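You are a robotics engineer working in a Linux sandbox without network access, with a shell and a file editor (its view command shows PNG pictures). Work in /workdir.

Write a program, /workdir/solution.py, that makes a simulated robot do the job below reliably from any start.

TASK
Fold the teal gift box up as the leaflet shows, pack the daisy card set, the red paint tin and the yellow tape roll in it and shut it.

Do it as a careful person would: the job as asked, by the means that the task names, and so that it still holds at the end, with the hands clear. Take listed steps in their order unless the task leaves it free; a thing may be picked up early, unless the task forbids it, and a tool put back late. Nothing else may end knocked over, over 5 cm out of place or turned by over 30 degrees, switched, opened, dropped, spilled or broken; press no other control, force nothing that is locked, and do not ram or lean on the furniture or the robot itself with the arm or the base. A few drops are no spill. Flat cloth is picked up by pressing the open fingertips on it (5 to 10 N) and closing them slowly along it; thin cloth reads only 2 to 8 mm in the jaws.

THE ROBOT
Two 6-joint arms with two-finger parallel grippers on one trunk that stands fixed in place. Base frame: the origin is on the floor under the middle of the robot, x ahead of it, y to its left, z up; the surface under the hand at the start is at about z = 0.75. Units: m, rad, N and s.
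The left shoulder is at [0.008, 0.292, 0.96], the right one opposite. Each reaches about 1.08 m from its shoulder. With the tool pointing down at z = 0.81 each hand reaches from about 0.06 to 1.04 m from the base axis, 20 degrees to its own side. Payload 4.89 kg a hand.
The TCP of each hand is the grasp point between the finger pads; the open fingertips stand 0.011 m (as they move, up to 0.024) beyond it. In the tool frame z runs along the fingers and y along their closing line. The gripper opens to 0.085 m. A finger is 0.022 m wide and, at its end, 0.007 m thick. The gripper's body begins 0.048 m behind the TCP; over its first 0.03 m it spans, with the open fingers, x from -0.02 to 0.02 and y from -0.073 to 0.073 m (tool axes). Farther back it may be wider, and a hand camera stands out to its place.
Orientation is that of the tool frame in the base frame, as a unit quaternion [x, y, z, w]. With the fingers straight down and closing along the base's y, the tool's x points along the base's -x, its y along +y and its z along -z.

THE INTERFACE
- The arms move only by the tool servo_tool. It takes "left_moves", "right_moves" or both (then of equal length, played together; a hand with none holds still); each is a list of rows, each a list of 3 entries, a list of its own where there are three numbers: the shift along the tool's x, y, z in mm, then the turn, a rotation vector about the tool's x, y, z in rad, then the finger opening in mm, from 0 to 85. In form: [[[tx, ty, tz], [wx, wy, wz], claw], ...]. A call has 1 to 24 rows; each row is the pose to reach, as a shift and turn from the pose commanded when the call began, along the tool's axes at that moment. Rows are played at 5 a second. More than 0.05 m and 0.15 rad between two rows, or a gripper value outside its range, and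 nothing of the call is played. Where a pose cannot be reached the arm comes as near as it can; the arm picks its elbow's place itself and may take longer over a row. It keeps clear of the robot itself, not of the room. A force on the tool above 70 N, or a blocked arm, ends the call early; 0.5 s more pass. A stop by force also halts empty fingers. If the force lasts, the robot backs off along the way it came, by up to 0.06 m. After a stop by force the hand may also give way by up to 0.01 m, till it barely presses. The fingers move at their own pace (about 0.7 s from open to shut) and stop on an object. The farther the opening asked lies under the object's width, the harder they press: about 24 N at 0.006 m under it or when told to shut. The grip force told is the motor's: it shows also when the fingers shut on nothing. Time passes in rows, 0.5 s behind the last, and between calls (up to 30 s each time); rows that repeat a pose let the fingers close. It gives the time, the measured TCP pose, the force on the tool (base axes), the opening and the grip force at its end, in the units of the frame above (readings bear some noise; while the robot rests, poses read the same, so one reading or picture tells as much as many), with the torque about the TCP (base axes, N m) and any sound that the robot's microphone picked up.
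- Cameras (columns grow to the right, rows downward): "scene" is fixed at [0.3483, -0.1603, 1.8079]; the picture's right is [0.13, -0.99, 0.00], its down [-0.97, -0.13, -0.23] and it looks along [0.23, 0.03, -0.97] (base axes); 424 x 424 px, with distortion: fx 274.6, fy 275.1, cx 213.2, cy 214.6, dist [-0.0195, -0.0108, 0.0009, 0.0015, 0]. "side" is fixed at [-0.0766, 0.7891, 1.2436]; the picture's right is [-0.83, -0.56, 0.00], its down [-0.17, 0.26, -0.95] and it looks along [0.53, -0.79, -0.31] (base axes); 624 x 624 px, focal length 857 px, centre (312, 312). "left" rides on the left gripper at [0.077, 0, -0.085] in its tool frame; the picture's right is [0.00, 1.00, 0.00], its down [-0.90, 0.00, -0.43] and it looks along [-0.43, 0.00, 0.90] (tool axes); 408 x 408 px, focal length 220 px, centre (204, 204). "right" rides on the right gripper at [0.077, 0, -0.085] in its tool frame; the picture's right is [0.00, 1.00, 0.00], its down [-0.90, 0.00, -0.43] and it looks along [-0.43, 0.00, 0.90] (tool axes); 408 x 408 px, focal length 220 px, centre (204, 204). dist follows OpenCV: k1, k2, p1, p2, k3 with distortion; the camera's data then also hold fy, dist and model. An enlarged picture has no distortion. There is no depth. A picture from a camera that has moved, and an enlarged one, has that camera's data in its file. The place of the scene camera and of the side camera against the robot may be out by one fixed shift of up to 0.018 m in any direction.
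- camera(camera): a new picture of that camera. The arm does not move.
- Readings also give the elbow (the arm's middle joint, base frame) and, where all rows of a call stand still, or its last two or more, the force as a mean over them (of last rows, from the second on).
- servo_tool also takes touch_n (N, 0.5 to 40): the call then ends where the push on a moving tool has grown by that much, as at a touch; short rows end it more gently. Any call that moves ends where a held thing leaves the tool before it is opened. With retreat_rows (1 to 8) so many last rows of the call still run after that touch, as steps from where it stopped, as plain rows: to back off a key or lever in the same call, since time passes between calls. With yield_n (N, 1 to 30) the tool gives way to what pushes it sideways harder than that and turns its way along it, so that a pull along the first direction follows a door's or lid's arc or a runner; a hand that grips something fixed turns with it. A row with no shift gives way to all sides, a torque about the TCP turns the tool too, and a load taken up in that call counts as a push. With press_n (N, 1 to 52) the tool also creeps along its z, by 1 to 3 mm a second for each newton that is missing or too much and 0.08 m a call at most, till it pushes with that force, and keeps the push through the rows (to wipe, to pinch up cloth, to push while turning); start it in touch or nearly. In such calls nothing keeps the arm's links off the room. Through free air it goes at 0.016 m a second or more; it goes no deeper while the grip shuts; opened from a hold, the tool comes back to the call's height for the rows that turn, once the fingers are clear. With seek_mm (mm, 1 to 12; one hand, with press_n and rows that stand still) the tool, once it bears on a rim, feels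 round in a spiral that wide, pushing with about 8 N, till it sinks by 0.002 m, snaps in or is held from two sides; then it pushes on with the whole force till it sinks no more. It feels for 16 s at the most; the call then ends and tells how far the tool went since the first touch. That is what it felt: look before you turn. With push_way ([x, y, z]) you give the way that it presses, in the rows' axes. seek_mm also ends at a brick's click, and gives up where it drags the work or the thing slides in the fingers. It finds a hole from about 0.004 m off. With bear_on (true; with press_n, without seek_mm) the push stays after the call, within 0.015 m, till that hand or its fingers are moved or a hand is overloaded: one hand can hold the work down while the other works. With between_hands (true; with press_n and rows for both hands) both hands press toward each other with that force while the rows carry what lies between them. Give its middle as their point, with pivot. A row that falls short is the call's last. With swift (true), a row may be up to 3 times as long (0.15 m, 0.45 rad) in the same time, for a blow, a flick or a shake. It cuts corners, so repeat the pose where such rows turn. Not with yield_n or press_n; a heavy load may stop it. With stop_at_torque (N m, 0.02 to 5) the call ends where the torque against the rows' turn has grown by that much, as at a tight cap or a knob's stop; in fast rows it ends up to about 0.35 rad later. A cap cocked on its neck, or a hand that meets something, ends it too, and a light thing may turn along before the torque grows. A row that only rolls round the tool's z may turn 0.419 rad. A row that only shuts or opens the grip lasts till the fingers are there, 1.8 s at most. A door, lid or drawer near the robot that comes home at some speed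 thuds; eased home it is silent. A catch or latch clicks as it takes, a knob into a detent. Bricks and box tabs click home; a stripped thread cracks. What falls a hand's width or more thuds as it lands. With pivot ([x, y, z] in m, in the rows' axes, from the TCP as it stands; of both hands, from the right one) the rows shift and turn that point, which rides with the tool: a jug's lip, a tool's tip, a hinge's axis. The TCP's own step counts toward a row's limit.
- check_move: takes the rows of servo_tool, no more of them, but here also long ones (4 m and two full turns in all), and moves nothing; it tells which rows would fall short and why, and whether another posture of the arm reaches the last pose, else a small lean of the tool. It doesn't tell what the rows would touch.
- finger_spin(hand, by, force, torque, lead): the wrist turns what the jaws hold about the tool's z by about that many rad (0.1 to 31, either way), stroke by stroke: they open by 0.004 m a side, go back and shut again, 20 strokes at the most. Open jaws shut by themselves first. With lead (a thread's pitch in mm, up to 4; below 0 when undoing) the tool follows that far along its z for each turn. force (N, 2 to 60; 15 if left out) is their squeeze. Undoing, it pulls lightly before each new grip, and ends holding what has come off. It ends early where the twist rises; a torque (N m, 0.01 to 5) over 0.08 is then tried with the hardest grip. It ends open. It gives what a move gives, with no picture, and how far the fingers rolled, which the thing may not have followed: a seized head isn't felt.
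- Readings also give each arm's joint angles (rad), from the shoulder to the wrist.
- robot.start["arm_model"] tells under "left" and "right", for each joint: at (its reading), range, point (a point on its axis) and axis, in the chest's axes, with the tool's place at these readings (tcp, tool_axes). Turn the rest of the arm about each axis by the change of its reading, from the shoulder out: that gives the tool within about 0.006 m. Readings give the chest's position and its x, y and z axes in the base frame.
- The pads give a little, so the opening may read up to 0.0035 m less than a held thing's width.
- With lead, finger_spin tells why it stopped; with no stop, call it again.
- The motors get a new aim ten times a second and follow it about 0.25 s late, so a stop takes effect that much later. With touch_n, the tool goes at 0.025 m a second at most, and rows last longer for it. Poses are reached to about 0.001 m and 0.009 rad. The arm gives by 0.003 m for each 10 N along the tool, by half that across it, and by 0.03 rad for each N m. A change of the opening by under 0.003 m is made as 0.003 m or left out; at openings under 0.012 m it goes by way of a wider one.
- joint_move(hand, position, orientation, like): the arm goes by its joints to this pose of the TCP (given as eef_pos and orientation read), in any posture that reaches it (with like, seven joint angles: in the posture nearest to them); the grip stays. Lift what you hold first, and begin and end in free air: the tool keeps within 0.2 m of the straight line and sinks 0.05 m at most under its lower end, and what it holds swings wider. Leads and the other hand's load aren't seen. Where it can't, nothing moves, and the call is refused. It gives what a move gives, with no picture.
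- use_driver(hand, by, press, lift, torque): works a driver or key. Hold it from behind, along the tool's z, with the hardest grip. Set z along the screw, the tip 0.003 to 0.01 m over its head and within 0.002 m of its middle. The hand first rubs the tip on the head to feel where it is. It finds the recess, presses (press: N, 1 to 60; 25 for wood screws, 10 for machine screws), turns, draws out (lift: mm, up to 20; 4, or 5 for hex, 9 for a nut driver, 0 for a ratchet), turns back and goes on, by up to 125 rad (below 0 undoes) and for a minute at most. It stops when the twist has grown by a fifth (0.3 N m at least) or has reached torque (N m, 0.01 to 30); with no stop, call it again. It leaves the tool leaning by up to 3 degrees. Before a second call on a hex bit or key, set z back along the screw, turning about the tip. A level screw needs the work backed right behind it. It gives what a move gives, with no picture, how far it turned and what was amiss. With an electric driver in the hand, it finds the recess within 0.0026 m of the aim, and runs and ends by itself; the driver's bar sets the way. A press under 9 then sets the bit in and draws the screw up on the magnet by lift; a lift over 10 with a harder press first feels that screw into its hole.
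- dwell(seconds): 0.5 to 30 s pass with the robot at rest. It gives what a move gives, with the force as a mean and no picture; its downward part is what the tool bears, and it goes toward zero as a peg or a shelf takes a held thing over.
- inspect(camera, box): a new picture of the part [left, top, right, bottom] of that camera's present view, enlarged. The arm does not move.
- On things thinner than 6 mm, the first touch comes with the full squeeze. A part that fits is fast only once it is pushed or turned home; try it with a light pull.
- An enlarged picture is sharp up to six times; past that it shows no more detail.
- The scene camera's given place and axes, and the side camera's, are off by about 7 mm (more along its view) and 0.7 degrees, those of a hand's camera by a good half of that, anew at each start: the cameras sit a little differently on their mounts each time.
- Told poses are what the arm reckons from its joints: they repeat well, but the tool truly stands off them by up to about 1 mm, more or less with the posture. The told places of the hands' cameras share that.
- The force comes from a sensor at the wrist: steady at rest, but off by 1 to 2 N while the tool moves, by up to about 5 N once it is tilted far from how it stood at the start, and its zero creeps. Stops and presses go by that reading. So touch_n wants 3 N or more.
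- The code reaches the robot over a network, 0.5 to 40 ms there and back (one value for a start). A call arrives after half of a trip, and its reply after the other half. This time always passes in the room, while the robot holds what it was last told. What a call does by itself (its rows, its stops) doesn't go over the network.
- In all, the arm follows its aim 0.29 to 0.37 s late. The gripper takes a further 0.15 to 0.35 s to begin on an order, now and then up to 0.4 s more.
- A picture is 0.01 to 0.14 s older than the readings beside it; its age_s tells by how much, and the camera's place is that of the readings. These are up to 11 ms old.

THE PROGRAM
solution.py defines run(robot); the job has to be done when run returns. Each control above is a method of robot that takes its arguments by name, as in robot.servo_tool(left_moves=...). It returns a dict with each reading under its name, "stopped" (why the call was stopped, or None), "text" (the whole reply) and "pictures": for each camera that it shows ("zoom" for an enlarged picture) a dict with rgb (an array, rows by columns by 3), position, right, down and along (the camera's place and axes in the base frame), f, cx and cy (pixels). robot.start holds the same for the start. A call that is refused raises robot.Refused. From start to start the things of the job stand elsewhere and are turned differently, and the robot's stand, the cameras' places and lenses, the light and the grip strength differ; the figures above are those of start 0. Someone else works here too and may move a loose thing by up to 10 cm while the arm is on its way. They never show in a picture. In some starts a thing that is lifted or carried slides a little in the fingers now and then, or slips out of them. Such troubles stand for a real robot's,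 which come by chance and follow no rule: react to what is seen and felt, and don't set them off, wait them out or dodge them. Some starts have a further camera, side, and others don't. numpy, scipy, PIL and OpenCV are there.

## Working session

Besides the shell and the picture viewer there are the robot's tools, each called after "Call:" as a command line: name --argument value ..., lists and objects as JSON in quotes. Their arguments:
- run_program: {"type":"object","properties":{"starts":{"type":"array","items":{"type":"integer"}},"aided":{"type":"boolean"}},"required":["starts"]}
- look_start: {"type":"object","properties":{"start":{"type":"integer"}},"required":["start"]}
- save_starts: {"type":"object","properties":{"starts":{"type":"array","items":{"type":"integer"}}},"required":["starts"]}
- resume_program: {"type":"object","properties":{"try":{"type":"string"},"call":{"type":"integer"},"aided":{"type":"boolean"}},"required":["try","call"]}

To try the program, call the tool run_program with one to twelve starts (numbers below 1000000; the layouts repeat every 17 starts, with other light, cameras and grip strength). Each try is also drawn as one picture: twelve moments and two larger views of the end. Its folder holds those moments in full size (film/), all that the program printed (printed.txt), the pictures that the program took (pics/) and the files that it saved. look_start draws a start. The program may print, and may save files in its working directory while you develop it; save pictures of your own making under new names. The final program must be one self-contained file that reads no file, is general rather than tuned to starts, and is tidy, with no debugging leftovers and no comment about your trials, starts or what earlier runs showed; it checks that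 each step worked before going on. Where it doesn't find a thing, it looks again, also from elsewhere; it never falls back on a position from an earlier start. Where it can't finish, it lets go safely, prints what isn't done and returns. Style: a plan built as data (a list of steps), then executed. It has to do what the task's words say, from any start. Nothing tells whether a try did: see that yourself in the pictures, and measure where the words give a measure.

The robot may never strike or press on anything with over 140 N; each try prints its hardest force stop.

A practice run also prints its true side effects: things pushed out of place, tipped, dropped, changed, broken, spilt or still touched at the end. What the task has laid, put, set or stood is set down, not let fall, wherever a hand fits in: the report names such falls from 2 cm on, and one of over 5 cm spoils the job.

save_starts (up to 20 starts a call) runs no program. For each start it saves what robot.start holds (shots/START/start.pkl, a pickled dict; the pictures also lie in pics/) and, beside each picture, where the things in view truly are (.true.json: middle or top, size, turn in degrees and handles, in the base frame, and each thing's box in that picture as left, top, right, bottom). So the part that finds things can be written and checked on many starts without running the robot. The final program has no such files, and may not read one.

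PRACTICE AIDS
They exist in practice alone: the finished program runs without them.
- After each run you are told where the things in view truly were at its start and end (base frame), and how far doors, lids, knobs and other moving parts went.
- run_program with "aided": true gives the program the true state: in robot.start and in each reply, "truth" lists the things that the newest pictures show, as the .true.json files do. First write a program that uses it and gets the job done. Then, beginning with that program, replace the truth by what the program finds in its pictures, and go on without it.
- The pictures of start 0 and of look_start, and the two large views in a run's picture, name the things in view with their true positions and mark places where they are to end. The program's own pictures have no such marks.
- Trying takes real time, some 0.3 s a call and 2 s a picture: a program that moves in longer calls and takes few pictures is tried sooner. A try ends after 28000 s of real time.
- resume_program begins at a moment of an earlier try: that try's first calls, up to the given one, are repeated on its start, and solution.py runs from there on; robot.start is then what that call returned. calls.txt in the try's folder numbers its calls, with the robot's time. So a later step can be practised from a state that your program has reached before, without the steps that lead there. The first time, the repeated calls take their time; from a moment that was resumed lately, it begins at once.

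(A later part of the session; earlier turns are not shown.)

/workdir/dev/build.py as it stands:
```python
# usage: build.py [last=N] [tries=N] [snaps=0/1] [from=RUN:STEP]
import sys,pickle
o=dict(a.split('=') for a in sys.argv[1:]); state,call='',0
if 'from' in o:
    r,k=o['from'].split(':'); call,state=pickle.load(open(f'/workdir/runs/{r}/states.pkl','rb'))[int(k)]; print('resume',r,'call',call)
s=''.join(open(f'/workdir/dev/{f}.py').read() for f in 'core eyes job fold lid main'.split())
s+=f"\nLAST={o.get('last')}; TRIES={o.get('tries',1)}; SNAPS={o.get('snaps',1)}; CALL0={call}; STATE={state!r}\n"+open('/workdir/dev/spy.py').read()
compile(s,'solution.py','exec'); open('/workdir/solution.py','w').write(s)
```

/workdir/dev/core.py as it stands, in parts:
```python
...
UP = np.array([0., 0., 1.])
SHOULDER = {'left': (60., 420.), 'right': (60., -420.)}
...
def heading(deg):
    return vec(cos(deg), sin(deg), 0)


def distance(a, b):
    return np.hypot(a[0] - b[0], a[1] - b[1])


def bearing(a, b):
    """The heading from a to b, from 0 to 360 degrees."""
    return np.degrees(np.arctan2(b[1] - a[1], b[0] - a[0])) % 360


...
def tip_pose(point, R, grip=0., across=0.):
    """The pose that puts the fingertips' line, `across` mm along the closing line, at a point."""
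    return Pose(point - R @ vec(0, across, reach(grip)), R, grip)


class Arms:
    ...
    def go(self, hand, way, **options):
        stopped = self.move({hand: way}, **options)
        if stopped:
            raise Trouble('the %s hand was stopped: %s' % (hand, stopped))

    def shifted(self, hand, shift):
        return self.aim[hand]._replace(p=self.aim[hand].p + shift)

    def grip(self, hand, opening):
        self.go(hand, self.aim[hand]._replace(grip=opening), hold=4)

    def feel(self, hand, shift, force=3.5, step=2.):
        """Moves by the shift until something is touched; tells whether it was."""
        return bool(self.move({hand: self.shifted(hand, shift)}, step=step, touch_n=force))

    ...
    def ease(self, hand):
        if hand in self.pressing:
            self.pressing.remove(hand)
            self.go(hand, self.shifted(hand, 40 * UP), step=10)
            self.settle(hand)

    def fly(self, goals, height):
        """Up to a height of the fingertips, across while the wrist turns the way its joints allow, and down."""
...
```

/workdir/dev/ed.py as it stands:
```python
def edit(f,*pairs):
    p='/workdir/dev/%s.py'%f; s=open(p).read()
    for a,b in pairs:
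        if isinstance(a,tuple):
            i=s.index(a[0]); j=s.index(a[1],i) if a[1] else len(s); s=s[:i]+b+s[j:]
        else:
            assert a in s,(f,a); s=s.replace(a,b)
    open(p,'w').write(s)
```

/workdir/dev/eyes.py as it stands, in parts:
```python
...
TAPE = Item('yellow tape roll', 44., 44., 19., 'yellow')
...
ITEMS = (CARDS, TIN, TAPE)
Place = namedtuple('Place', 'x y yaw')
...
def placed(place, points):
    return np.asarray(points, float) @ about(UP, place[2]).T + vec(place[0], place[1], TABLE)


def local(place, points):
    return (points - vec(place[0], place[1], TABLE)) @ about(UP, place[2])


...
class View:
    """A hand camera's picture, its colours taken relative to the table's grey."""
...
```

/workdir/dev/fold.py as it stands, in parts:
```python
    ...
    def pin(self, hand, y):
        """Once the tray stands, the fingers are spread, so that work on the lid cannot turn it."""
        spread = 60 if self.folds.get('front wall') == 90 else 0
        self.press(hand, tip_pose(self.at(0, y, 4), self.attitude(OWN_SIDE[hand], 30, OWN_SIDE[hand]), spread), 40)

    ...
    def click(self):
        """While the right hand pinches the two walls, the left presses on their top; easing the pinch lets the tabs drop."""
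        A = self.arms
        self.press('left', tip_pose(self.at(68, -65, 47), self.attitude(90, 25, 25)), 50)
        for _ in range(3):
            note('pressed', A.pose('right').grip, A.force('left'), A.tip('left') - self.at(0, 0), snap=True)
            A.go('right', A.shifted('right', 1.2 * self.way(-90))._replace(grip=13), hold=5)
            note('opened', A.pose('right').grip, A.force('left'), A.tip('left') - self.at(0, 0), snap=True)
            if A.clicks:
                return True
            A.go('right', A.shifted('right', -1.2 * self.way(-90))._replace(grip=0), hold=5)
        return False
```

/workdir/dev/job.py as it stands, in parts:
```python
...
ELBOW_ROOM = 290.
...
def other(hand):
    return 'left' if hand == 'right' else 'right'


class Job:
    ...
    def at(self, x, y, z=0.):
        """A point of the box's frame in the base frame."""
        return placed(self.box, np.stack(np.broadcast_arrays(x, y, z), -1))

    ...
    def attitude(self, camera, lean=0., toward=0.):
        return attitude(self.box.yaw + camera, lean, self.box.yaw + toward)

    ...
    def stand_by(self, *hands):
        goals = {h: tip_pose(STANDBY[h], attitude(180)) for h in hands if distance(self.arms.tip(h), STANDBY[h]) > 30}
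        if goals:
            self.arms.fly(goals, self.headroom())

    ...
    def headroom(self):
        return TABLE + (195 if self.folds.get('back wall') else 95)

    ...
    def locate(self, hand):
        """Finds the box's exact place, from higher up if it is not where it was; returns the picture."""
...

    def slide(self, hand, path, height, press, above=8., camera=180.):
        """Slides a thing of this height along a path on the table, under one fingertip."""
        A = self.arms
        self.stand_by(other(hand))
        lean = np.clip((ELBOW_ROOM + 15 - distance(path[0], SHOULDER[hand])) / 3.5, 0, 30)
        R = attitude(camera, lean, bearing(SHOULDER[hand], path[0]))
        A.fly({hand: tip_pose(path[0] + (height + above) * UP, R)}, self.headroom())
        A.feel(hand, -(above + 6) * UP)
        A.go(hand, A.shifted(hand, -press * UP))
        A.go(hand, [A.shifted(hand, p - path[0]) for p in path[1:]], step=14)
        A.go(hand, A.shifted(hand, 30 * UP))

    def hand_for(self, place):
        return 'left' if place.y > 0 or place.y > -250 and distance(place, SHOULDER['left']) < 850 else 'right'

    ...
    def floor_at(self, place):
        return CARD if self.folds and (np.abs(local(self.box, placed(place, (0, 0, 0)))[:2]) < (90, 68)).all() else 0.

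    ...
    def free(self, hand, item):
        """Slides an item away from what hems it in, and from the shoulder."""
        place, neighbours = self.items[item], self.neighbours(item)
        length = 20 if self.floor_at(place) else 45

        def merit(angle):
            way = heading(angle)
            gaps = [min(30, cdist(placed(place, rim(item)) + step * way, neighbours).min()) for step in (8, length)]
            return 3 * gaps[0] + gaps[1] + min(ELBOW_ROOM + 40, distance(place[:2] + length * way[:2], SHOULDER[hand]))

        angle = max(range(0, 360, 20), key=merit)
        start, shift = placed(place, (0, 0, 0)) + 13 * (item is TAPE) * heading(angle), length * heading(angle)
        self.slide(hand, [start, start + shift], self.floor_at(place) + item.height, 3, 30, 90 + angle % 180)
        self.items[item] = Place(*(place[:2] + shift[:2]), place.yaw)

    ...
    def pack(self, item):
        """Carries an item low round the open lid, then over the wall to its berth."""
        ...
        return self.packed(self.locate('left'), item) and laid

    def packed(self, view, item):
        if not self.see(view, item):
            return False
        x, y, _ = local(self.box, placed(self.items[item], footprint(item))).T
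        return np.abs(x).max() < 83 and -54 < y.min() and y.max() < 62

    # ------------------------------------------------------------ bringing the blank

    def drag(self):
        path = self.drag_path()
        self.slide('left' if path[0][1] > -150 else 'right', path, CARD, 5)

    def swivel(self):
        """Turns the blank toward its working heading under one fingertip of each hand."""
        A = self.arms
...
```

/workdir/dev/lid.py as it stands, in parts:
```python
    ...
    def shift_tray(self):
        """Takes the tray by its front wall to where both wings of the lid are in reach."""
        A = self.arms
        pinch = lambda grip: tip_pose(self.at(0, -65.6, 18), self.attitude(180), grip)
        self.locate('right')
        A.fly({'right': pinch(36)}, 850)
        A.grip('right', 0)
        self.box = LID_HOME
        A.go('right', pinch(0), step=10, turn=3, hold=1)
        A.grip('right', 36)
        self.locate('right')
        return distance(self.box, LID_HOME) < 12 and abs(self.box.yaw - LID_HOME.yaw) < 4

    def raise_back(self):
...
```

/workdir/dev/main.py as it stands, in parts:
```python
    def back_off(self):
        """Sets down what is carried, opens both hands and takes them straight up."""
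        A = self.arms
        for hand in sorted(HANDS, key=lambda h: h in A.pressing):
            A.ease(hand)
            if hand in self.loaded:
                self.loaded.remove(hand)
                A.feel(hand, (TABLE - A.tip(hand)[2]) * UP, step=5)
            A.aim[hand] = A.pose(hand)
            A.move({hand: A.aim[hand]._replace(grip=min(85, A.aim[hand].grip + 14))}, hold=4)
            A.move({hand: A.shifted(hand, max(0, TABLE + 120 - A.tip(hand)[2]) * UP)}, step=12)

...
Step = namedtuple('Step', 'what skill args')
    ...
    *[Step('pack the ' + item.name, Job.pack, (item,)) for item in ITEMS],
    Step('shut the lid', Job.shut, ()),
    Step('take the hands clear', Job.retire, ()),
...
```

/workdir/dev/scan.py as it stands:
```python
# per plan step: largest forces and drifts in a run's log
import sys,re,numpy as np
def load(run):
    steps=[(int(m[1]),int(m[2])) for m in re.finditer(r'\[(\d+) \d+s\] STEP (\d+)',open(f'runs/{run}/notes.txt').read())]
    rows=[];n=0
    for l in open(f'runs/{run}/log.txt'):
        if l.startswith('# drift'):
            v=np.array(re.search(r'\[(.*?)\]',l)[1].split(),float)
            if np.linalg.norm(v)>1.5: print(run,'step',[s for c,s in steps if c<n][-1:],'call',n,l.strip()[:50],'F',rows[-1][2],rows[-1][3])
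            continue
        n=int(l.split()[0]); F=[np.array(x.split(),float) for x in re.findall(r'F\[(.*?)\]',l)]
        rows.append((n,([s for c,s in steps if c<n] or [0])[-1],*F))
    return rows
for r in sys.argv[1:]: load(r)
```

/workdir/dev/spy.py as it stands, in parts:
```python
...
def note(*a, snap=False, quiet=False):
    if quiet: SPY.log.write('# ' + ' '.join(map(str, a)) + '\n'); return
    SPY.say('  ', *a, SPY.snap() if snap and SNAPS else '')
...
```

```bash
cd /workdir; cat dev/dry3.py dev/dry.py | head -80; sed -n '/STEP 12/,$p' runs/051_start8/notes.txt | grep -v "share\|left the tool" | sed 's/LBE=[0-9]* LFE=[0-9]* LS=[0-9]* //; s/RBE=[0-9]* RFE=[0-9]* RS=[0-9]* //' | cut -c1-150
```

```text
import sys
B=eval(sys.argv[1])
sys.argv=[0,'pass']; exec(open('/workdir/dev/dry.py').read())
note=lambda *a,**k:None; SPY=type("S",(),dict(error=lambda s:0))()
Job.view=lambda s,h:None; Job.locate=lambda s,h:(s.overlook(h),V)[1]; V=type("V",(),dict(shows=lambda *a:0,fold_angle=lambda *a:85))(); fit_outline=lambda v,f,p,*a:(p,1)
Job.view=lambda s,h:V
for b in B:
  F=Fake(); J=Job(F); J.box=Place(*b); o=[]
  for n,st in list(enumerate(PLAN))[4:]:
    if 'pack' in st.what: continue
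    st.skill(J,*st.args)
    for h,t in F.tr.items():
        t=np.array(t)
        if len(t) and (t[:,3].max()>2.62 or t[:,3].min()<.6 or t[:,7].max()>.001): o.append(f'{n}{h[0]} {t[:,3].min():.2f}..{t[:,3].max():.2f}@{t[:,3].argmax()}/{len(t)}'+' ERR'*int(t[:,7].max()>.001))
    F.reset()
  print(b,' | '.join(o))
# offline dry run: fake robot with IK; usage: python3 dev/dry.py 'code using J'
import sys,pickle,numpy as np
from scipy.spatial.transform import Rotation as Ro
S=pickle.load(open('/workdir/shots/9/start.pkl','rb'))
def fk(h,q):
    m=S['arm_model'][h]; R=np.eye(3); t=np.zeros(3); P=[];Ax=[]
    for i in range(7):
        a=R@np.array(m['axis'][i]); p=R@np.array(m['point'][i])+t; P.append(p); Ax.append(a)
        r=Ro.from_rotvec(a*(q[i]-m['at'][i])).as_matrix(); R=r@R; t=r@(t-p)+p
    return R@np.array(m['tcp'])+t+[0,0,.96], R@np.array(m['tool_axes']).T, np.array(P)+[0,0,.96], np.array(Ax)
def ik(h,q,p,R):
    q=np.array(q,float)
    for it in range(30):
        p0,R0,P,Ax=fk(h,q); e=np.r_[p-p0,Ro.from_matrix(R@R0.T).as_rotvec()]
        if np.abs(e).max()<1e-4: break
        Jc=np.r_[np.cross(Ax,p0-P).T,Ax.T]; dq=Jc.T@np.linalg.solve(Jc@Jc.T+1e-5*np.eye(6),e); q+=dq*min(1,.3/np.abs(dq).max())
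    return q,np.abs(e).max()
class Fake:
    Refused=Exception
    def __init__(s):
        s.start=dict(S); s.now=dict(S); s.q={h:np.array(S[h+'_joint angles']) for h in('left','right')}; s.reset(); s.t=0
    def reset(s): s.tr={h:[] for h in s.q}
    def report(s,tag):
        for h,t in s.tr.items():
            if t:
                t=np.array(t); print(f'{tag:10s}{h:6s} t={s.t:.0f} q2>{t[:,1].min():.2f} q4 {t[:,3].min():.2f}..{t[:,3].max():.2f} q5 {t[:,4].min():.2f}..{t[:,4].max():.2f} q6 {t[:,5].min():.2f}..{t[:,5].max():.2f} q7 {t[:,6].min():.2f}..{t[:,6].max():.2f} err {t[:,7].max():.3f} wrist x<{t[:,8].max():.2f} y>{t[:,9].min():.2f} z>{t[:,10].min():.2f} gap {t[:,11].min():.2f}')
        s.reset()
    def servo_tool(s,**kw):
        n=dict(s.now); n['stopped']=None; n['text']='click'
        for h in s.q:
            rows=kw.get(h+'_moves')
            if not rows: continue
            p0=np.array(s.now[h+'_eef_pos']); R0=Ro.from_quat(s.now[h+'_orientation']).as_matrix()
            for sh,w,g in rows:
                p=p0+R0@np.array(sh)/1000; R=R0@Ro.from_rotvec(w).as_matrix()
                s.q[h],e=ik(h,s.q[h],p,R); P=fk(h,s.q[h])[2][4:]
                o='left' if h=='right' else 'right'; po,_,Po,_=fk(o,s.q[o]); Po=np.r_[Po[4:],[(Po[6]+po)/2]]
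                gap=np.linalg.norm(np.r_[P,[(P[2]+p)/2]][:,None]-Po[None],axis=2).min()
                s.tr[h].append(np.r_[s.q[h],e,P[:,0].max(),P[:,1].min(),P[:,2].min(),gap])
            n[h+'_eef_pos']=p; n[h+'_orientation']=Ro.from_matrix(R).as_quat(); n[h+'_gripper_width']=g/1000; n[h+'_joint angles']=s.q[h]
        s.t+=.5+.2*max(len(kw.get(h+'_moves',[])) for h in s.q)
        if 'touch_n' in kw: n['stopped']='touch in row %d'%len(kw.get('left_moves') or kw.get('right_moves'))
        s.now=n; return n
src=open('/workdir/solution.py').read().split('LAST=')[0]; exec(src)
F=Fake(); J=Job(F); A=J.arms; look=lambda *a:None
exec(sys.argv[1])
[216 422s] STEP 12 move the tray into reach
[221 432s]    located [561.2  46.6   1.4] FW=89 IW=86 WT=92 err[1.  0.8 0.5] 
[228 448s]    located [583.9  44.5  -0.9] FW=89 IW=89 WT=90 err[0.7 0.5 0.5] 
[228 448s] STEP 13 raise the back wall
[231 451s]    located [583.8  44.6  -0.9] FW=89 IW=89 WT=90 err[0.6 0.6 0.5] 
[242 479s]    back up [0.1 0.4 1. ] BW=88 FW=89 IW=92 L=12 LBE=89 LS=89 WT=87 err[1.4 2.6 0.3]
[246 488s]    located [582.7  39.5  -0.9] BW=39 FW=89 IW=92 L=2 WT=87 err[ 0.3 -2.7  0.2] 
[246 488s] STEP 14 bend the left wing
[251 502s]    bent 3.3 BW=63 FW=89 IW=92 L=2 LBE=87 LLW=120 LS=89 RBE=87 RS=89 WT=87 err[ 0.1 -2.7  0.2]
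[254 507s] STEP 15 fold in the left wing
[260 528s]    squeezed 6.0 BW=68 FW=89 IW=92 LBE=88 LLW=172 LS=89 WT=87 err[-0.7 -2.5  0.4]
[261 532s] STEP 16 bend the right wing
[266 545s]    bent 3.3 BW=64 FW=89 IW=92 LBE=87 LS=89 RBE=87 RFE=90 RLW=119 RS=89 WT=87 err[-0.7 -2.5  0.4]
[269 550s] STEP 17 fold in the right wing
[274 570s]    squeezed 6.3 BW=67 FW=89 IW=92 RBE=87 RLW=171 RS=89 WT=87 err[-0.5 -2.7  0. ]
[275 574s] STEP 18 fold in the flap
[280 587s]    bent 2.7 BW=33 FW=89 IW=92 L=4 LBE=83 LF=95 LFE=90 LS=89 RBE=83 RS=89 WT=87 err[-0.5 -2.7  0. ]
[283 594s] STEP 19 pack the daisy card set
[291 609s]    see pastel True [431.8 470.4   0.2] err[-0.2  0.4  0.2] 
[291 609s]    see red True [431.9 574.3   0.3] err[-1.1 -0.7  0.3] 
[301 632s]    set 0.3 54.9 16.5 
[306 639s]    located [582.3  41.7  -0.4] BW=39 IW=92 L=2 LBE=84 LF=48 LLW=101 LS=89 RBE=84 RLW=101 RS=89 WT=87 err[ 0.1 -0.5  0.5] 
[306 639s]    see pastel True [539.7  40.8 -90.7] err[-0.3  0.8  0.3] 
[306 639s] STEP 20 pack the red paint tin
[309 644s]    see red True [431.3 575.1   0.5] err[-1.7  0.1  0.5] 
[318 664s]    set -0.3 48.3 18.6 
[324 674s]    located [582.2  41.6  -0.7] BW=39 IW=92 L=2 LBE=84 LF=48 LLW=101 LS=89 RBE=84 RLW=101 RS=89 WT=87 err[-0.1 -0.6  0.2] 
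[324 674s]    see red True [617.5  69.5  -0.5] err[-0.5  1.5  0.5] 
[324 674s] STEP 21 pack the yellow tape roll
[328 681s]    see yellow True [ 314.1 -401.7    0. ] err[ -0.9  -0.7 -11. ] 
[337 700s]    see yellow True [ 320. -403.    0.] err[ -1.  -1. -16.] 
[340 703s]    see yellow True [ 319.6 -402.5    0. ] err[ -1.4  -0.5 -16. ] 
[348 721s]    see yellow True [ 329. -402.   45.] err[-1. -1. 30.] 
[351 724s]    see yellow True [ 328.9 -401.7  -31. ] err[ -1.1  -0.7 -46. ] 
[359 742s]    see yellow True [ 329.4 -402.2  -26.6] err[ -1.6  -1.2 -41.6] 
[362 745s]    see yellow True [ 329.1 -401.7  -45. ] err[ -1.9  -0.7 -60. ] 
[367 757s]    amiss the yellow tape roll could not be picked up 
[374 770s]    see yellow True [ 330.4 -401.7  -33.7] err[ -0.6  -0.7 -48.7] 
[377 773s]    see yellow True [ 330.2 -401.7    0. ] err[ -0.8  -0.7 -15. ] 
[385 791s]    see yellow True [ 338.2 -401.6  -26.6] err[ -0.8  -0.6 -42.6] 
[388 794s]    see yellow True [ 338.2 -401.4    0. ] err[ -0.8  -0.4 -16. ] 
[396 812s]    see yellow True [ 358.4 -401.2    0. ] err[ -1.6  -0.2 -16. ] 
[404 830s]    set -0.2 44.4 16.7 
[411 844s]    located [582.5  41.5  -0.6] BW=39 IW=92 L=2 LBE=84 LF=48 LLW=101 LS=89 RBE=84 RLW=101 RS=89 WT=87 err[ 0.3 -0.7  0.3] 
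[411 844s]    see yellow True [619.9  17.2 -90. ] err[ -0.1   1.2 -27. ] 
[411 844s] STEP 22 shut the lid
[414 847s]    located [582.5  41.9  -0.6] BW=39 IW=92 L=2 LBE=84 LF=48 LLW=101 LS=89 RBE=84 RLW=101 RS=89 WT=87 err[ 0.2 -0.3  0.2] 
[425 873s]    162 [0.3 0.2 2.7] BW=91 FW=89 IW=92 L=67 LBE=90 LF=48 LLW=101 RBE=90 RFE=90 RLW=101 WT=87 err[0.4 4.4 0.2]
[428 877s]    tucked [-0.4  7.6 -0.6] [ 3.  -8.   1.1] BW=86 FW=89 IW=92 L=76 LBE=89 LF=97 LFE=90 RBE=89 RFE=90 RLW=101 WT=87 err[0.4 3.8 0.2]
[430 880s]    172 [-3.5  7.1  7.8] [ 2.2 -6.8  8.6] BW=86 FW=89 IW=92 L=83 LBE=89 LF=97 LFE=90 RBE=89 RFE=90 RLW=101 WT=87 err[0.4 3.8 0.2]
[434 885s]    home [-1.   0.   4.9] [ 0.6 14.1 38.4] BW=87 FW=89 IW=92 L=95 LBE=89 LF=85 LFE=90 LLW=100 RBE=89 RLW=100 WT=87 err[-0.3  5.8 -0.2]
[440 899s]    located [581.9  36.3  -0.4] BW=87 IW=92 L=95 LBE=89 LF=84 LLW=100 LS=89 RBE=89 RLW=100 RS=89 WT=87 err[-0.4 -2.1  0.5] 
[443 904s]    gap 0.0 
[443 904s] STEP 23 take the hands clear
[445 908s]    end BW=87 L=95 LBE=89 LLW=100 LS=89 RBE=89 err[-0.2 -2.2  0.4]
```

```bash
cd /workdir; cat dev/ov.py; python3 - <<'E'
import pickle,numpy as np
from PIL import Image
V=pickle.load(open('runs/051_start8/views.pkl','rb'))
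ims=[v for v in V if v['n'] in (328,396,411)]
for v in ims: print(v['n'],v['pic']['rgb'].shape,[t for t in v['truth'] if 'tape' in t['name']])
W=Image.new('RGB',(1500,500))
for i,v in enumerate(ims): W.paste(Image.fromarray(v['pic']['rgb']).resize((500,500)),(500*i,0))
W.save('/tmp/m.png')
E
awk '($1>=328 && $1<=337)' runs/051_start8/log.txt | sed 's/.*| //' | cut -c1-170;  grep -n "def free\b" -A16 runs/050_start8/solution.py | tail -8
```

```text
# usage: ov.py RUN n1 n2 ... : overlays of the model on saved hand pictures
import sys,pickle
exec(''.join(open(f'/workdir/dev/{f}.py').read() for f in 'core eyes job'.split()))
tiles=[]
for a in sys.argv[1:]:
    if 'start' in a: V={v['n']:v for v in pickle.load(open(f'/workdir/runs/{a}/views.pkl','rb'))}; continue
    v=V[int(a)]; view=View(v['pic'],v['mount']); J=Job.__new__(Job); J.folds=v['folds']; J.unsure=v.get('unsure',())
    box,sh=fit_outline([view],J.model(),Place(*v['box']),'teal'); im=cv2.resize(v['pic']['rgb'][...,::-1].copy(),None,fx=2,fy=2)
    for face,firm in J.model()(local(box,view.eye)): cv2.polylines(im,[np.int32(view.pixels(placed(box,face))*2+.5)],True,(0,255,255) if firm else (255,0,255),1)
    for p in view.edges(J.model(),box,'teal',3)[2]: cv2.circle(im,tuple(np.int32(p*2+.5)),1,(0,0,255),-1)
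    c=np.int32(np.clip(view.pixels(placed(box,(0,40,20)))*2,260,556)); im=im[c[1]-260:c[1]+260,c[0]-260:c[0]+260].copy()
    cv2.putText(im,f'{a} {sh:.2f}',(5,20),0,.6,(0,0,255),2); tiles.append(im)
tiles+=[tiles[0]*0]*(-len(tiles)%3 if len(tiles)>3 else 0)
cv2.imwrite('/tmp/m.png',np.vstack([np.hstack(tiles[i:i+3]) for i in range(0,len(tiles),3)]))
328 (408, 408, 3) [{'name': 'yellow tape roll', 'centre': [0.315, -0.401, 0.759], 'size': [0.044, 0.044, 0.019], 'yaw': 11.0, 'tilt': 0, 'foot_top_z': [0.75, 0.769]}]
396 (408, 408, 3) [{'name': 'yellow tape roll', 'centre': [0.36, -0.401, 0.759], 'size': [0.044, 0.044, 0.019], 'yaw': 16.0, 'tilt': 0, 'foot_top_z': [0.75, 0.769]}]
411 (408, 408, 3) [{'name': 'yellow tape roll', 'centre': [0.62, 0.016, 0.762], 'size': [0.044, 0.044, 0.019], 'yaw': 117.0, 'tilt': 0, 'foot_top_z': [0.753, 0.772]}]
[ 330.  -401.3  823. ] F[0.6 0.  0.1] w0.0 g17.8 q[-0.368, -0.145, 0.0, 2.597, 2.279, 1.651, 1.211]
[ 332.1 -402.2  822.1] F[0.4 0.8 0.3] w0.0 g18.1 q[-0.368, -0.133, 0.0, 2.592, 2.285, 1.651, 1.211]
[ 331.9 -401.5  793.2] F[-0.1  0.8  3.3] w0.0 g18.4 q[-0.367, -0.024, 0.0, 2.628, 2.431, 1.649, 1.213]
[ 331.9 -401.5  793.1] F[-1.8  0.6 10.5] w0.0 g18.2 q[-0.368, -0.023, 0.0, 2.628, 2.431, 1.649, 1.211]
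[ 377.  -401.1  789.9] F[ 0.4  0.  -0.4] w0.0 g17.8 q[-0.316, 0.096, 0.0, 2.513, 2.431, 1.642, 1.264]
[ 377.1 -401.8  820.8] F[ 0.   0.3 -0.4] w0.0 g18.3 q[-0.319, -0.003, 0.0, 2.484, 2.304, 1.642, 1.26]
[ 358.7 -402.   917.1] F[0.9 0.  0.4] w85.2 g0.0 q[-0.403, -0.431, 0.0, 2.501, 2.073, 1.571, -0.206]
[ 358.8 -402.   917.2] F[ 0.4 -0.2  0.6] w85.2 g0.1 q[-0.403, -0.431, 0.0, 2.499, 2.073, 1.571, -0.206]
618-        way = max((heading(a) for a in range(0, 360, 20)), key=merit)
619-        start = placed(place, (0, 0, 0)) + way * 18 * (item is TAPE)
620-        self.slide(hand, [start, start + length * way], self.floor_at(place) + item.height, 2, 30)
621-        self.items[item] = Place(*(place[:2] + length * way[:2]), place.yaw)
622-
623-    def pick(self, item):
624-        """Takes an item wherever it lies now and lifts it a little; returns the hand."""
625-        A = self.arms
```

View /tmp/m.png

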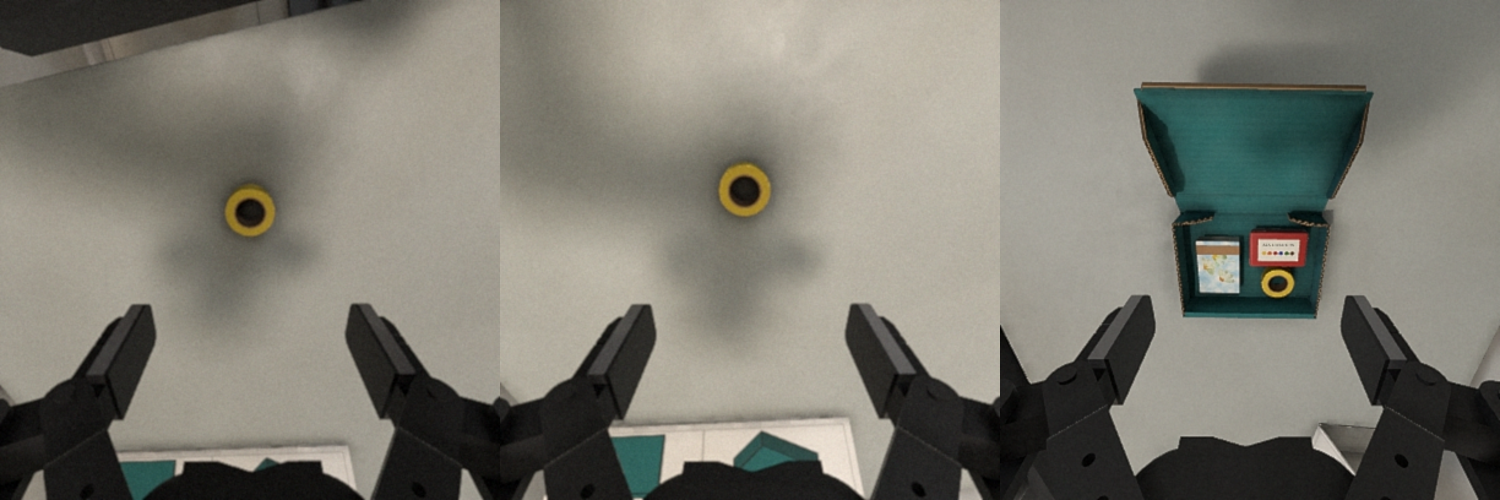

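```bash
cd /workdir; sed -n '/STEP 19/,/STEP 22/p' runs/051_start3/notes.txt | grep -v "share" | sed 's/ [A-Z]*=[0-9]*//g' | cut -c1-150; for s in 051_start8 051_start3 051_start0 051_start2 051_start4 050_start11 050_start12 050_start16; do echo == $s; grep -E " (bent|squeezed|tucked|172|home|end) " runs/$s/notes.txt | sed -E 's/ (LBE|LFE|LS|RBE|RFE|RS|FW|IW|WT)=[0-9]*//g' | tail -5 | cut -c1-150; done
```

```text
[293 607s] STEP 19 pack the daisy card set
[294 608s]    TEXT stopped in row 4 (right hand): the held thing left the tool; the commanded pose is now the measured one
[300 621s]    see pastel True [430.9 469.4   0.2] err[-0.1 -0.6  0.2] 
[300 621s]    see red True [430.3 573.4   0. ] err[-0.7 -1.6  0. ] 
[309 641s]    set -0.1 55.3 18.1 
[314 649s]    located [583.3  42.2  -0.2] err[ 0.6 -1.5  0.1] 
[314 649s]    see pastel True [542.2  45.4 -90.3] err[ 0.2 -0.6 -0.3] 
[314 649s] STEP 20 pack the red paint tin
[318 655s]    see red True [430.7 574.4   0.2] err[-0.3 -0.6  0.2] 
[323 664s]    TEXT stopped in row 6 (left hand): the held thing left the tool; the commanded pose is now the measured one
[327 671s]    located [583.5  42.4  -0.2] err[ 0.8 -1.3  0.1] 
[327 671s]    amiss its check failed 
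[334 682s]    see red True [425.9 517.4  -8.3] err[-0.1  0.4  0.7] 
[337 686s]    see red True [425.6 516.8  -8.4] err[-0.4 -0.2  0.6] 
[346 706s]    set -0.8 48.5 18.4 
[351 715s]    located [583.2  42.2  -0.2] err[ 0.6 -1.6  0.1] 
[351 715s]    see red True [619.   68.5  -0.2] err[-1.   0.5 -0.2] 
[351 715s] STEP 21 pack the yellow tape roll
[356 723s]    see yellow True [ 533.1 -362.2  -45. ] err[ -0.9  -0.2 -71. ] 
[364 743s]    set -0.4 44.4 18.2 
[370 757s]    located [583.5  42.2  -0.1] err[ 0.9 -1.5  0.2] 
[370 757s]    see yellow True [622.6  15.6 -90. ] err[  0.6  -0.4 -34. ] 
[370 757s] STEP 22 shut the lid
== 051_start8
[280 587s]    bent 2.7 BW=33 L=4 LF=95 err[-0.5 -2.7  0. ]
[428 877s]    tucked [-0.4  7.6 -0.6] [ 3.  -8.   1.1] BW=86 L=76 LF=97 RLW=101 err[0.4 3.8 0.2]
[430 880s]    172 [-3.5  7.1  7.8] [ 2.2 -6.8  8.6] BW=86 L=83 LF=97 RLW=101 err[0.4 3.8 0.2]
[434 885s]    home [-1.   0.   4.9] [ 0.6 14.1 38.4] BW=87 L=95 LF=85 LLW=100 RLW=100 err[-0.3  5.8 -0.2]
[445 908s]    end BW=87 L=95 LLW=100 err[-0.2 -2.2  0.4]
== 051_start3
[290 601s]    bent 2.7 BW=34 L=2 LF=96 err[-0.4 -2.   0.1]
[388 791s]    tucked [-0.3  5.9  0.1] [-0.5 -5.6 -2.2] BW=85 L=78 LF=92 RLW=101 err[0.6 3.6 0.2]
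[390 795s]    172 [-1.8  7.1  7. ] [ 0.5 -4.2  2. ] BW=86 L=84 LF=93 RLW=101 err[0.6 3.6 0.2]
[394 800s]    home [-0.1 -2.8  4.9] [ 0.  13.8 38.5] BW=87 L=95 LF=84 LLW=98 RLW=100 err[0.7 4.6 0.3]
[405 823s]    end BW=87 L=95 LLW=98 err[ 0.1 -3.3  0.1]
== 051_start0
[283 590s]    bent 3.2 BW=34 L=3 LF=95 err[-0.3 -4.8 -0.6]
[363 748s]    tucked [-0.1  7.6 -0.8] [-1.7 -5.7  0.4] BW=85 L=78 LF=90 RLW=102 err[0.5 3.6 0. ]
[365 752s]    172 [-1.9  7.7  6.9] [-2.3 -5.   8. ] BW=86 L=84 LF=91 RLW=101 err[0.5 3.6 0. ]
[369 756s]    home [-0.3  0.  -0.3] [ 0.3 14.1 37.3] BW=87 L=96 LF=83 LLW=100 RLW=100 err[1.2 5.9 0.4]
[379 778s]    end BW=87 L=96 LLW=100 err[-0.2 -3.3 -0.3]
== 051_start2
[289 586s]    bent 2.7 BW=32 L=5 LF=95 err[-0.6 -3.3 -0.4]
[379 755s]    tucked [ 1.1  7.2 -0.2] [-2.1 -7.1  0.4] BW=85 L=78 LF=90 RLW=98 err[-0.3  3.3  0.2]
[381 758s]    172 [-2.8  6.1  6.8] [-1.  -6.1  4.9] BW=86 L=84 LF=89 RLW=97 err[-0.3  3.3  0.2]
[385 764s]    home [ 1.8 -1.   3.7] [ 1.  14.2 39.1] BW=87 L=94 LF=85 LLW=98 RLW=96 err[-0.5  4.2 -0.1]
[396 786s]    end BW=87 L=94 LLW=98 err[-0.1 -4.   0.1]
== 051_start4
[309 622s]    bent 2.9 BW=34 L=2 LF=96 err[ 0.  -1.9 -0.3]
[389 777s]    tucked [ 1.   6.9 -1. ] [-1.9 -4.5  3.1] BW=87 L=74 LF=98 RLW=94 err[1.  4.  0.2]
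[391 780s]    172 [-2.2  7.   7.5] [ 0.2 -2.2  9.1] BW=86 L=82 LF=98 RLW=94 err[1.  4.  0.2]
[395 786s]    home [ 1.4 -1.6  3.9] [ 1.  13.7 38.7] BW=87 L=94 LF=85 LLW=94 RLW=93 err[1.  5.3 0.2]
[406 808s]    end BW=87 L=95 LLW=94 err[ 0.5 -2.   0.1]
== 050_start11
[281 574s]    bent 2.8 BW=33 L=3 LF=96 err[-0.2 -1.5  0.5]
[361 724s]    tucked [-0.5  8.1 -0.9] [ 1.7 -8.2  2.4] BW=86 L=77 LF=98 LLW=101 err[0.1 3.9 0.5]
[363 728s]    172 [-2.2  7.2  7.2] [ 1.4 -7.4  8.2] BW=85 L=83 LF=99 LLW=101 err[0.1 4.3 0.5]
[367 733s]    home [-0.2 -1.3  3.4] [ 1.3 13.5 42.8] BW=86 L=91 LF=88 LLW=100 RLW=93 err[-0.5  6.3  0.5]
[379 755s]    end BW=86 L=92 LLW=100 err[ 0.5 -1.6  0.7]
== 050_start12
[270 552s]    bent 2.9 BW=32 L=4 LF=95 err[-0.3 -2.4 -0.3]
[353 706s]    tucked [0.5 7.4 0. ] [-1.4 -6.5  3.6] BW=86 L=77 LF=96 RLW=102 err[1.2 2.9 0.2]
[355 710s]    172 [1.1 6.6 7.4] [-3.5 -4.9 12.5] BW=85 L=83 LF=96 RLW=101 err[1.2 2.9 0.2]
[359 715s]    home [-0.1 -1.7  4.3] [ 1.6 14.9 39.8] BW=87 L=94 LF=85 LLW=101 RLW=101 err[ 0.9  9.9 -0.2]
[370 736s]    end BW=87 L=95 LLW=101 err[-0.2 -1.6 -0.1]
== 050_start16
[299 600s]    bent 3.0 BW=34 L=2 LF=96 err[-0.6 -1.7 -0.3]
[381 755s]    tucked [-0.1  6.6  0.5] [ 2.4 -5.1  1.2] BW=87 L=74 LF=106 LLW=101 err[0.1 4.4 0.2]
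[383 758s]    172 [0.4 5.8 7.1] [-0.6 -3.5 10. ] BW=87 L=80 LF=108 LLW=101 err[0.1 4.4 0.2]
[387 763s]    home [-0.6 -0.9  2.8] [ 0.3 13.3 39.8] BW=87 L=93 LF=86 LLW=100 RLW=99 err[0.1 5.4 0.2]
[398 785s]    end BW=87 L=94 LLW=100 err[ 0.3 -0.8 -0.4]
```

```bash
cd /workdir
python3 - <<'E'
import sys; sys.path.insert(0,'/workdir/dev')
from ed import edit
edit('fold',
 ("""        A.grip('right', 36)
        A.go('right', A.shifted('right', 70 * UP), step=12)
        A.ease('left')
""","""        if not locked:
            self.pin('left', 35)
        A.grip('right', 36 if locked else 70)
        A.go('right', A.shifted('right', 70 * UP), step=12)
        A.ease('left')
"""),
 ("tip_pose(self.at(68, -65, 47), self.attitude(90, 25, 25))","tip_pose(self.at(70, -65, 47), self.attitude(90, 33, 22))"))
edit('job',
 (("    def slide(self","    def hand_for"),'''    def slide(self, hand, path, height, press, above=8., lean=0.):
        """Slides a thing of this height along a path on the table, under one fingertip."""
        A = self.arms
        self.stand_by(other(hand))
        lean = np.clip((ELBOW_ROOM + 15 - distance(path[0], SHOULDER[hand])) / 3.5, lean, 30)
        outward = bearing(SHOULDER[hand], path[0])
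        A.fly({hand: tip_pose(path[0] + (height + above) * UP, attitude(outward + 180, lean, outward))}, self.headroom())
        A.feel(hand, -(above + 6) * UP)
        A.go(hand, A.shifted(hand, -press * UP))
        A.go(hand, [A.shifted(hand, p - path[0]) for p in path[1:]], step=14)
        A.go(hand, A.shifted(hand, 30 * UP))

'''),
 ('''"""Slides an item away from what hems it in, and from the shoulder."""''','''"""Slides an item away from what hems it in, and from the shoulder; the roll by a finger's corner in its hole."""'''),
 (("        angle = max(range(0, 360, 20), key=merit)","        self.items[item] = Place(*(place[:2] + shift"),'''        shift = length * heading(max(range(0, 360, 20), key=merit))
        start = placed(place, (0, 0, 0)) + 6 * (item is TAPE) * heading(bearing(place, SHOULDER[hand]))
        self.slide(hand, [start, start + shift], self.floor_at(place) + item.height, 3, 30, 20 * (item is TAPE))
'''),
 ("""    # ------------------------------------------------------------ bringing""","""    def check_contents(self):
        \"\"\"Packs anew whatever does not lie inside the tray.\"\"\"
        view = self.locate('left')
        missing = [item for item in ITEMS if not self.packed(view, item)]
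        for item in missing:
            self.pack(item)
        return not missing

    # ------------------------------------------------------------ bringing"""))
edit('main',
 ("""            if hand in self.loaded:
                self.loaded.remove(hand)
""","""            room = 14 if hand in self.loaded else 50
            if hand in self.loaded:
                self.loaded.remove(hand)
"""),("grip + 14)","grip + room)"),
 ("    Step('shut the lid'","    Step('see that all three lie in the box', Job.check_contents, ()),\n    Step('shut the lid'"))
E
cat > dev/t5.py <<'E'
# offline: is each item seen in the tray in the view before shutting?
import sys,pickle,re
exec(''.join(open(f'/workdir/dev/{f}.py').read() for f in 'core eyes job'.split()))
for r in sys.argv[1:]:
    t=open(f'/workdir/runs/{r}/notes.txt').read(); m=re.search(r'\[(\d+) \d+s\] STEP \d+ shut',t)
    if not m: continue
    V=pickle.load(open(f'/workdir/runs/{r}/views.pkl','rb')); v=[v for v in V if v['n']>int(m[1])][0]
    J=Job.__new__(Job); J.folds=v['folds']; J.unsure=v['unsure']; J.box=Place(*v['box']); J.items={}
    view=View(v['pic'],v['mount']); print(r,[(J.packed(view,i),np.round(local(J.box,placed(J.items[i],(0,0,0)))[:2]) if i in J.items else None) for i in ITEMS])
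E
python3 dev/t5.py 051_start{8,3,0,2,4} 050_start{11,12,16} 048_start{7,14}
python3 dev/build.py from=051_start1:11 last=12 tries=2; python3 dev/dry3.py "[(570,45,0),(578,52,3),(578,38,-3),(562,38,3),(562,52,-3)]" 2>&1 | tail -8
```

```text
051_start8 [(np.True_, array([-43.,  -1.])), (np.True_, array([35., 28.])), (np.True_, array([ 38., -24.]))]
051_start3 [(np.True_, array([-41.,   3.])), (np.True_, array([35., 26.])), (np.True_, array([ 39., -27.]))]
051_start0 [(np.True_, array([-43.,  -0.])), (np.True_, array([36., 27.])), (np.True_, array([ 38., -25.]))]
051_start2 [(np.True_, array([-41.,   2.])), (np.True_, array([35., 29.])), (np.True_, array([ 39., -27.]))]
051_start4 [(np.True_, array([-41.,   0.])), (np.True_, array([36., 27.])), (np.True_, array([ 38., -27.]))]
050_start11 [(np.True_, array([-42.,   0.])), (np.True_, array([37., 28.])), (np.True_, array([ 38., -26.]))]
050_start12 [(np.True_, array([-42.,  -0.])), (np.True_, array([35., 28.])), (np.True_, array([ 38., -25.]))]
050_start16 [(np.True_, array([-42.,   2.])), (np.True_, array([36., 28.])), (np.True_, array([ 38., -25.]))]
048_start7 [(np.True_, array([-38.,   2.])), (np.True_, array([36., 28.])), (np.True_, array([ 37., -25.]))]
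048_start14 [(np.True_, array([-40.,   2.])), (np.True_, array([35., 28.])), (np.True_, array([ 38., -27.]))]
resume 051_start1 call 254
  File "/workdir/dev/dry3.py", line 11, in <module>
    st.skill(J,*st.args)
    ~~~~~~~~^^^^^^^^^^^^
  File "<string>", line 732, in check_contents
  File "<string>", line 724, in packed
  File "<string>", line 589, in see
  File "<string>", line 431, in spot_item
AttributeError: 'V' object has no attribute 'from_above'
```

```bash
cd /workdir; sed -i "s/if 'pack' in st.what:/if 'pack' in st.what or 'three' in st.what:/" dev/dry3.py; python3 dev/dry3.py "[(570,45,0),(578,52,3),(578,38,-3),(562,38,3),(562,52,-3)]" 2>&1 | tail -8
```

```text
(570, 45, 0) 5l 0.46..1.72@0/261 | 14l 1.65..2.62@18/67
(578, 52, 3) 5l 0.49..1.71@0/261 | 14l 1.65..2.62@18/67
(578, 38, -3) 5l 0.19..1.69@0/261 | 14l 1.65..2.62@18/67
(562, 38, 3) 5l 0.58..1.74@0/261 | 14l 1.65..2.62@18/67
(562, 52, -3) 5l 0.49..1.75@0/261 | 14l 1.65..2.62@18/67
```

Call:
resume_program --try "051_start1" --call 254 --aided true

```text
start 1: the program ran to its end; ended at 531 s after 25 calls; force stops 0; side effects: none; picture: runs/052_start1/film.png
truly, at the start (base frame, m): teal gift box middle [0.388, -0.232, 0.751], turned 147.0 degrees; daisy card set middle [0.602, 0.002, 0.759], turned -171.0 degrees; teal gift box inside top [0.387, -0.233, 0.753], turned 147.0 degrees; red paint tin middle [0.7, 0.017, 0.76], turned 66.0 degrees; yellow tape roll middle [0.699, -0.16, 0.759], turned 113.0 degrees; leaflet middle [0.808, -0.433, 0.883], turned -102.0 degrees; teal gift box left back ear middle [0.434, -0.365, 0.751], turned to 0.0 degrees (shut 90.0, open 0.0); teal gift box left lid wing middle [0.379, -0.433, 0.751], turned to 0.0 degrees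 (shut 90.0, open 0.0); teal gift box left side middle [0.481, -0.291, 0.751], turned to 0.0 degrees (shut 90.0, open 0.0); teal gift box inner wall middle [0.46, -0.12, 0.751], turned to 0.0 degrees (shut 90.0, open 0.0); teal gift box wall top middle [0.448, -0.139, 0.751], turned to -0.0 degrees (shut 90.0, open 0.0); teal gift box left front ear middle [0.529, -0.216, 0.751], turned to 0.0 degrees (shut 90.0, open 0.0); teal gift box back wall middle [0.341, -0.306, 0.751], turned to -0.0 degrees (shut 90.0, open 0.0); teal gift box lid middle [0.296, -0.376, 0.751], turned to 0.0 degrees (shut 90.0, open 0.0); teal gift box front wall middle [0.436, -0.157, 0.751], turned to -0.0 degrees (shut 90.0, open 0.0); teal gift box right front ear middle [0.343, -0.097, 0.751], turned to 0.0 degrees (shut 90.0, open 0.0)
truly, at the end (base frame, m): teal gift box middle [0.565, 0.046, 0.752], turned 5.0 degrees; daisy card set middle [0.434, 0.676, 0.759], turned 180.0 degrees; teal gift box inside top [0.565, 0.048, 0.753], turned 5.0 degrees; red paint tin middle [0.435, 0.575, 0.76], turned 0.0 degrees; yellow tape roll middle [0.451, -0.6, 0.759], turned 105.0 degrees; teal gift box right front ear middle [0.639, -0.014, 0.771], turned to 89.5 degrees (shut 90.0, open 0.0); teal gift box wall top middle [0.571, -0.02, 0.789], turned to 91.8 degrees (shut 90.0, open 0.0); teal gift box right side middle [0.657, 0.054, 0.771], turned to 89.6 degrees (shut 90.0, open 0.0); teal gift box front wall middle [0.571, -0.023, 0.771], turned to 89.2 degrees (shut 90.0, open 0.0); teal gift box inner wall middle [0.571, -0.016, 0.771], turned to 87.1 degrees (shut 90.0, open 0.0); teal gift box left front ear middle [0.503, -0.025, 0.771], turned to 89.5 degrees (shut 90.0,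 open 0.0); teal gift box right back ear middle [0.63, 0.121, 0.77], turned to 81.2 degrees (shut 90.0, open 0.0); teal gift box left side middle [0.474, 0.039, 0.771], turned to 89.6 degrees (shut 90.0, open 0.0); teal gift box left back ear middle [0.49, 0.109, 0.77], turned to 82.2 degrees (shut 90.0, open 0.0); teal gift box back wall middle [0.558, 0.134, 0.752], turned to -0.0 degrees (shut 90.0, open 0.0); teal gift box right lid wing middle [0.652, 0.228, 0.752], turned to 0.0 degrees (shut 90.0, open 0.0)
truly, parts that move: teal gift box left back ear turns from 90 (shut) to 0 (open) degrees: 0 at the start, -78.9 to 154.2 on the way, 82.2 at the end; teal gift box left lid wing turns from 90 (shut) to 0 (open) degrees: 0 at the start, 0 to 0 on the way, 0 at the end; teal gift box left side turns from 90 (shut) to 0 (open) degrees: 0 at the start, 0 to 161.6 on the way, 89.6 at the end; teal gift box inner wall turns from 90 (shut) to 0 (open) degrees: 0 at the start, 0 to 122.4 on the way, 87.1 at the end; teal gift box wall top turns from 90 (shut) to 0 (open) degrees: -0 at the start, -0 to 93.7 on the way, 91.8 at the end; teal gift box left front ear turns from 90 (shut) to 0 (open) degrees: 0 at the start, -78.9 to 152.3 on the way, 89.5 at the end; teal gift box back wall turns from 90 (shut) to 0 (open) degrees: -0 at the start, -0.4 to 1.2 on the way, -0 at the end; teal gift box lid turns from 90 (shut) to 0 (open) degrees: 0 at the start, 0 to 0.9 on the way, 0 at the end
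```

```bash
cd /workdir; cut -c1-170 runs/052_start1/notes.txt | tail -9;  sed 's/ q\[[^]]*\]//g' runs/052_start1/log.txt | tail -14 | cut -c1-150
```

```text
[254 0s] STEP 11 roll the inner wall over till its tabs click
[258 504s]    level [ 0.4 -2.1  2.7] FW=85 IW=84 LBE=82 LFE=88 LS=82 RBE=81 RFE=88 RS=80 WT=7 err[ 2.6 -0.8  0.9]
[260 506s]    roll 33.3 [-0.2 -0.5  4.6] FW=88 IW=107 LBE=82 LFE=89 LS=82 RBE=81 RFE=89 RS=80 WT=10 err[ 2.6 -0.8  0.9]
[262 508s]    roll 25.8 [-1.5  2.7 14.6] FW=90 IW=117 LBE=82 LFE=90 LS=82 RBE=81 RFE=90 RS=81 WT=18 err[ 2.6 -0.8  0.9]
[264 509s]    roll 22.4 [-2.8 15.9 16. ] FW=89 IW=118 LBE=82 LFE=89 LS=84 RBE=81 RFE=89 RS=83 WT=30 err[ 2.6 -0.6  0.9]
[266 511s]    rolled 16.0 [-1.5  8.6  8.4] FW=90 IW=122 LBE=82 LFE=90 LS=85 RBE=81 RFE=90 RS=85 WT=41 err[ 2.6 -0.2  0.7]
[272 523s]    TEXT heard: click, click
[273 523s]    pressed 9.2 [ 7.1 -1.7 49.8] [ 76.6 -57.8  42.2] FW=90 IW=100 LBE=82 LFE=90 LS=88 RBE=81 RFE=90 RS=88 WT=81 err[ 2.5  0.6 -0. ]
[275 525s]    opened 12.2 [ 5.1 -0.3 48. ] [ 76.5 -57.6  40.6] FW=91 IW=87 LBE=82 LFE=90 LS=90 RBE=81 RFE=90 RS=90 WT=94 err[ 2.5  0.6 -0. ]
263 servo_tool t=509.2 [568.7  87.4 778. ] F[ 1.6 -3.1 39.9] w0.0 g18.1 | [578.1 -14.7 792.7] F[-2.8 15.9 16. ] w22.4 g27.7
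265 servo_tool t=510.9 [568.6  87.3 778. ] F[ 1.  -3.  40.2] w0.0 g17.9 | [578.1 -17.4 788.3] F[-1.5  8.6  8.4] w16.0 g17.3
267 servo_tool t=513.1 [564.9  87.8 800.8] F[0.1 1.2 0.5] w0.0 g22.3 | [578.8 -21.  785.6] F[-1.3 -0.6  5.7] w9.2 g20.3
268 servo_tool t=514.2 [564.9  87.8 800.8] F[0.  1.2 0.5] w0.0 g22.5 | [578.9 -21.1 785.5] F[-1.1 -0.4  5.6] w9.2 g19.7
269 servo_tool t=517.2 [659.7  -7.9 829.4] F[ 1.9 -0.2  0.3] w0.0 g22.3 | [578.9 -21.1 785.4] F[-1.1 -0.4  5.3] w9.2 g19.6
# drift left [0.2 0.2 0.3] [-0.1 -0.   0.2]
270 servo_tool t=519.7 [660.1  -8.  816.3] F[1.9 0.4 2.5] w0.0 g21.7 | [578.9 -21.  785.4] F[ 0.3 -0.1  0.9] w9.2 g19.7
271 servo_tool t=521.3 [661.   -8.3 814.1] F[-9.7  5.4 47.8] w0.0 g21.9 | [579.3 -21.3 785.4] F[ 3.9 -0.6  0.5] w9.2 g20.4
272 servo_tool t=523.0 [660.5  -6.8 812.2] F[ 7.1 -1.7 49.8] w0.0 g22.6 | [579.2 -21.1 785.3] F[3.4 0.9 0.6] w9.2 g20.0
274 servo_tool t=524.9 [660.4  -6.6 810.6] F[ 5.1 -0.3 48. ] w0.0 g22.4 | [578.3 -22.  786. ] F[0.2 0.2 0.5] w12.2 g0.2
276 servo_tool t=526.9 [660.4  -6.6 810.6] F[ 5.  -0.3 48.2] w0.0 g22.3 | [578.5 -22.4 785.5] F[0.  0.4 0.4] w36.4 g0.1
277 servo_tool t=528.8 [660.3  -6.6 810.6] F[ 4.9 -0.3 47.9] w0.0 g22.2 | [578.4 -22.1 856.3] F[-0.3  0.  -0.2] w36.4 g0.2
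278 servo_tool t=530.2 [654.   -5.7 828.8] F[2.  0.2 0.5] w0.0 g22.4 | [579.4 -22.2 855.3] F[-0.5 -0.4 -0.2] w36.4 g0.2
279 servo_tool t=531.3 [654.   -5.6 828.6] F[1.9 0.  0.2] w0.0 g22.6 | [579.4 -22.2 855.4] F[-0.5 -0.3 -0.5] w36.4 g0.0
```

```bash
cd /workdir; python3 - <<'E'
import sys; sys.path.insert(0,'/workdir/dev')
from ed import edit
edit('fold',("self.at(70, -65, 47)","self.at(69, -68, 47)"),
 ("""        A.grip('right', 0)
        note('rolled'""","""        A.go('right', A.aim['right']._replace(grip=0), hold=10)
        note('rolled'"""))
edit('build',("compile(s,","if 'inject' in o: s+=open('/workdir/dev/%s.py'%o['inject']).read()\ncompile(s,"))
E
cat > dev/inj1.py <<'E'

_click=Job.click; _n=[0]
def click(self):
    _n[0]+=1
    return _n[0]>1 and _click(self)
Job.click=click
E
python3 dev/build.py from=051_start1:11 last=12 tries=2 inject=inj1
```

```text
resume 051_start1 call 254
```

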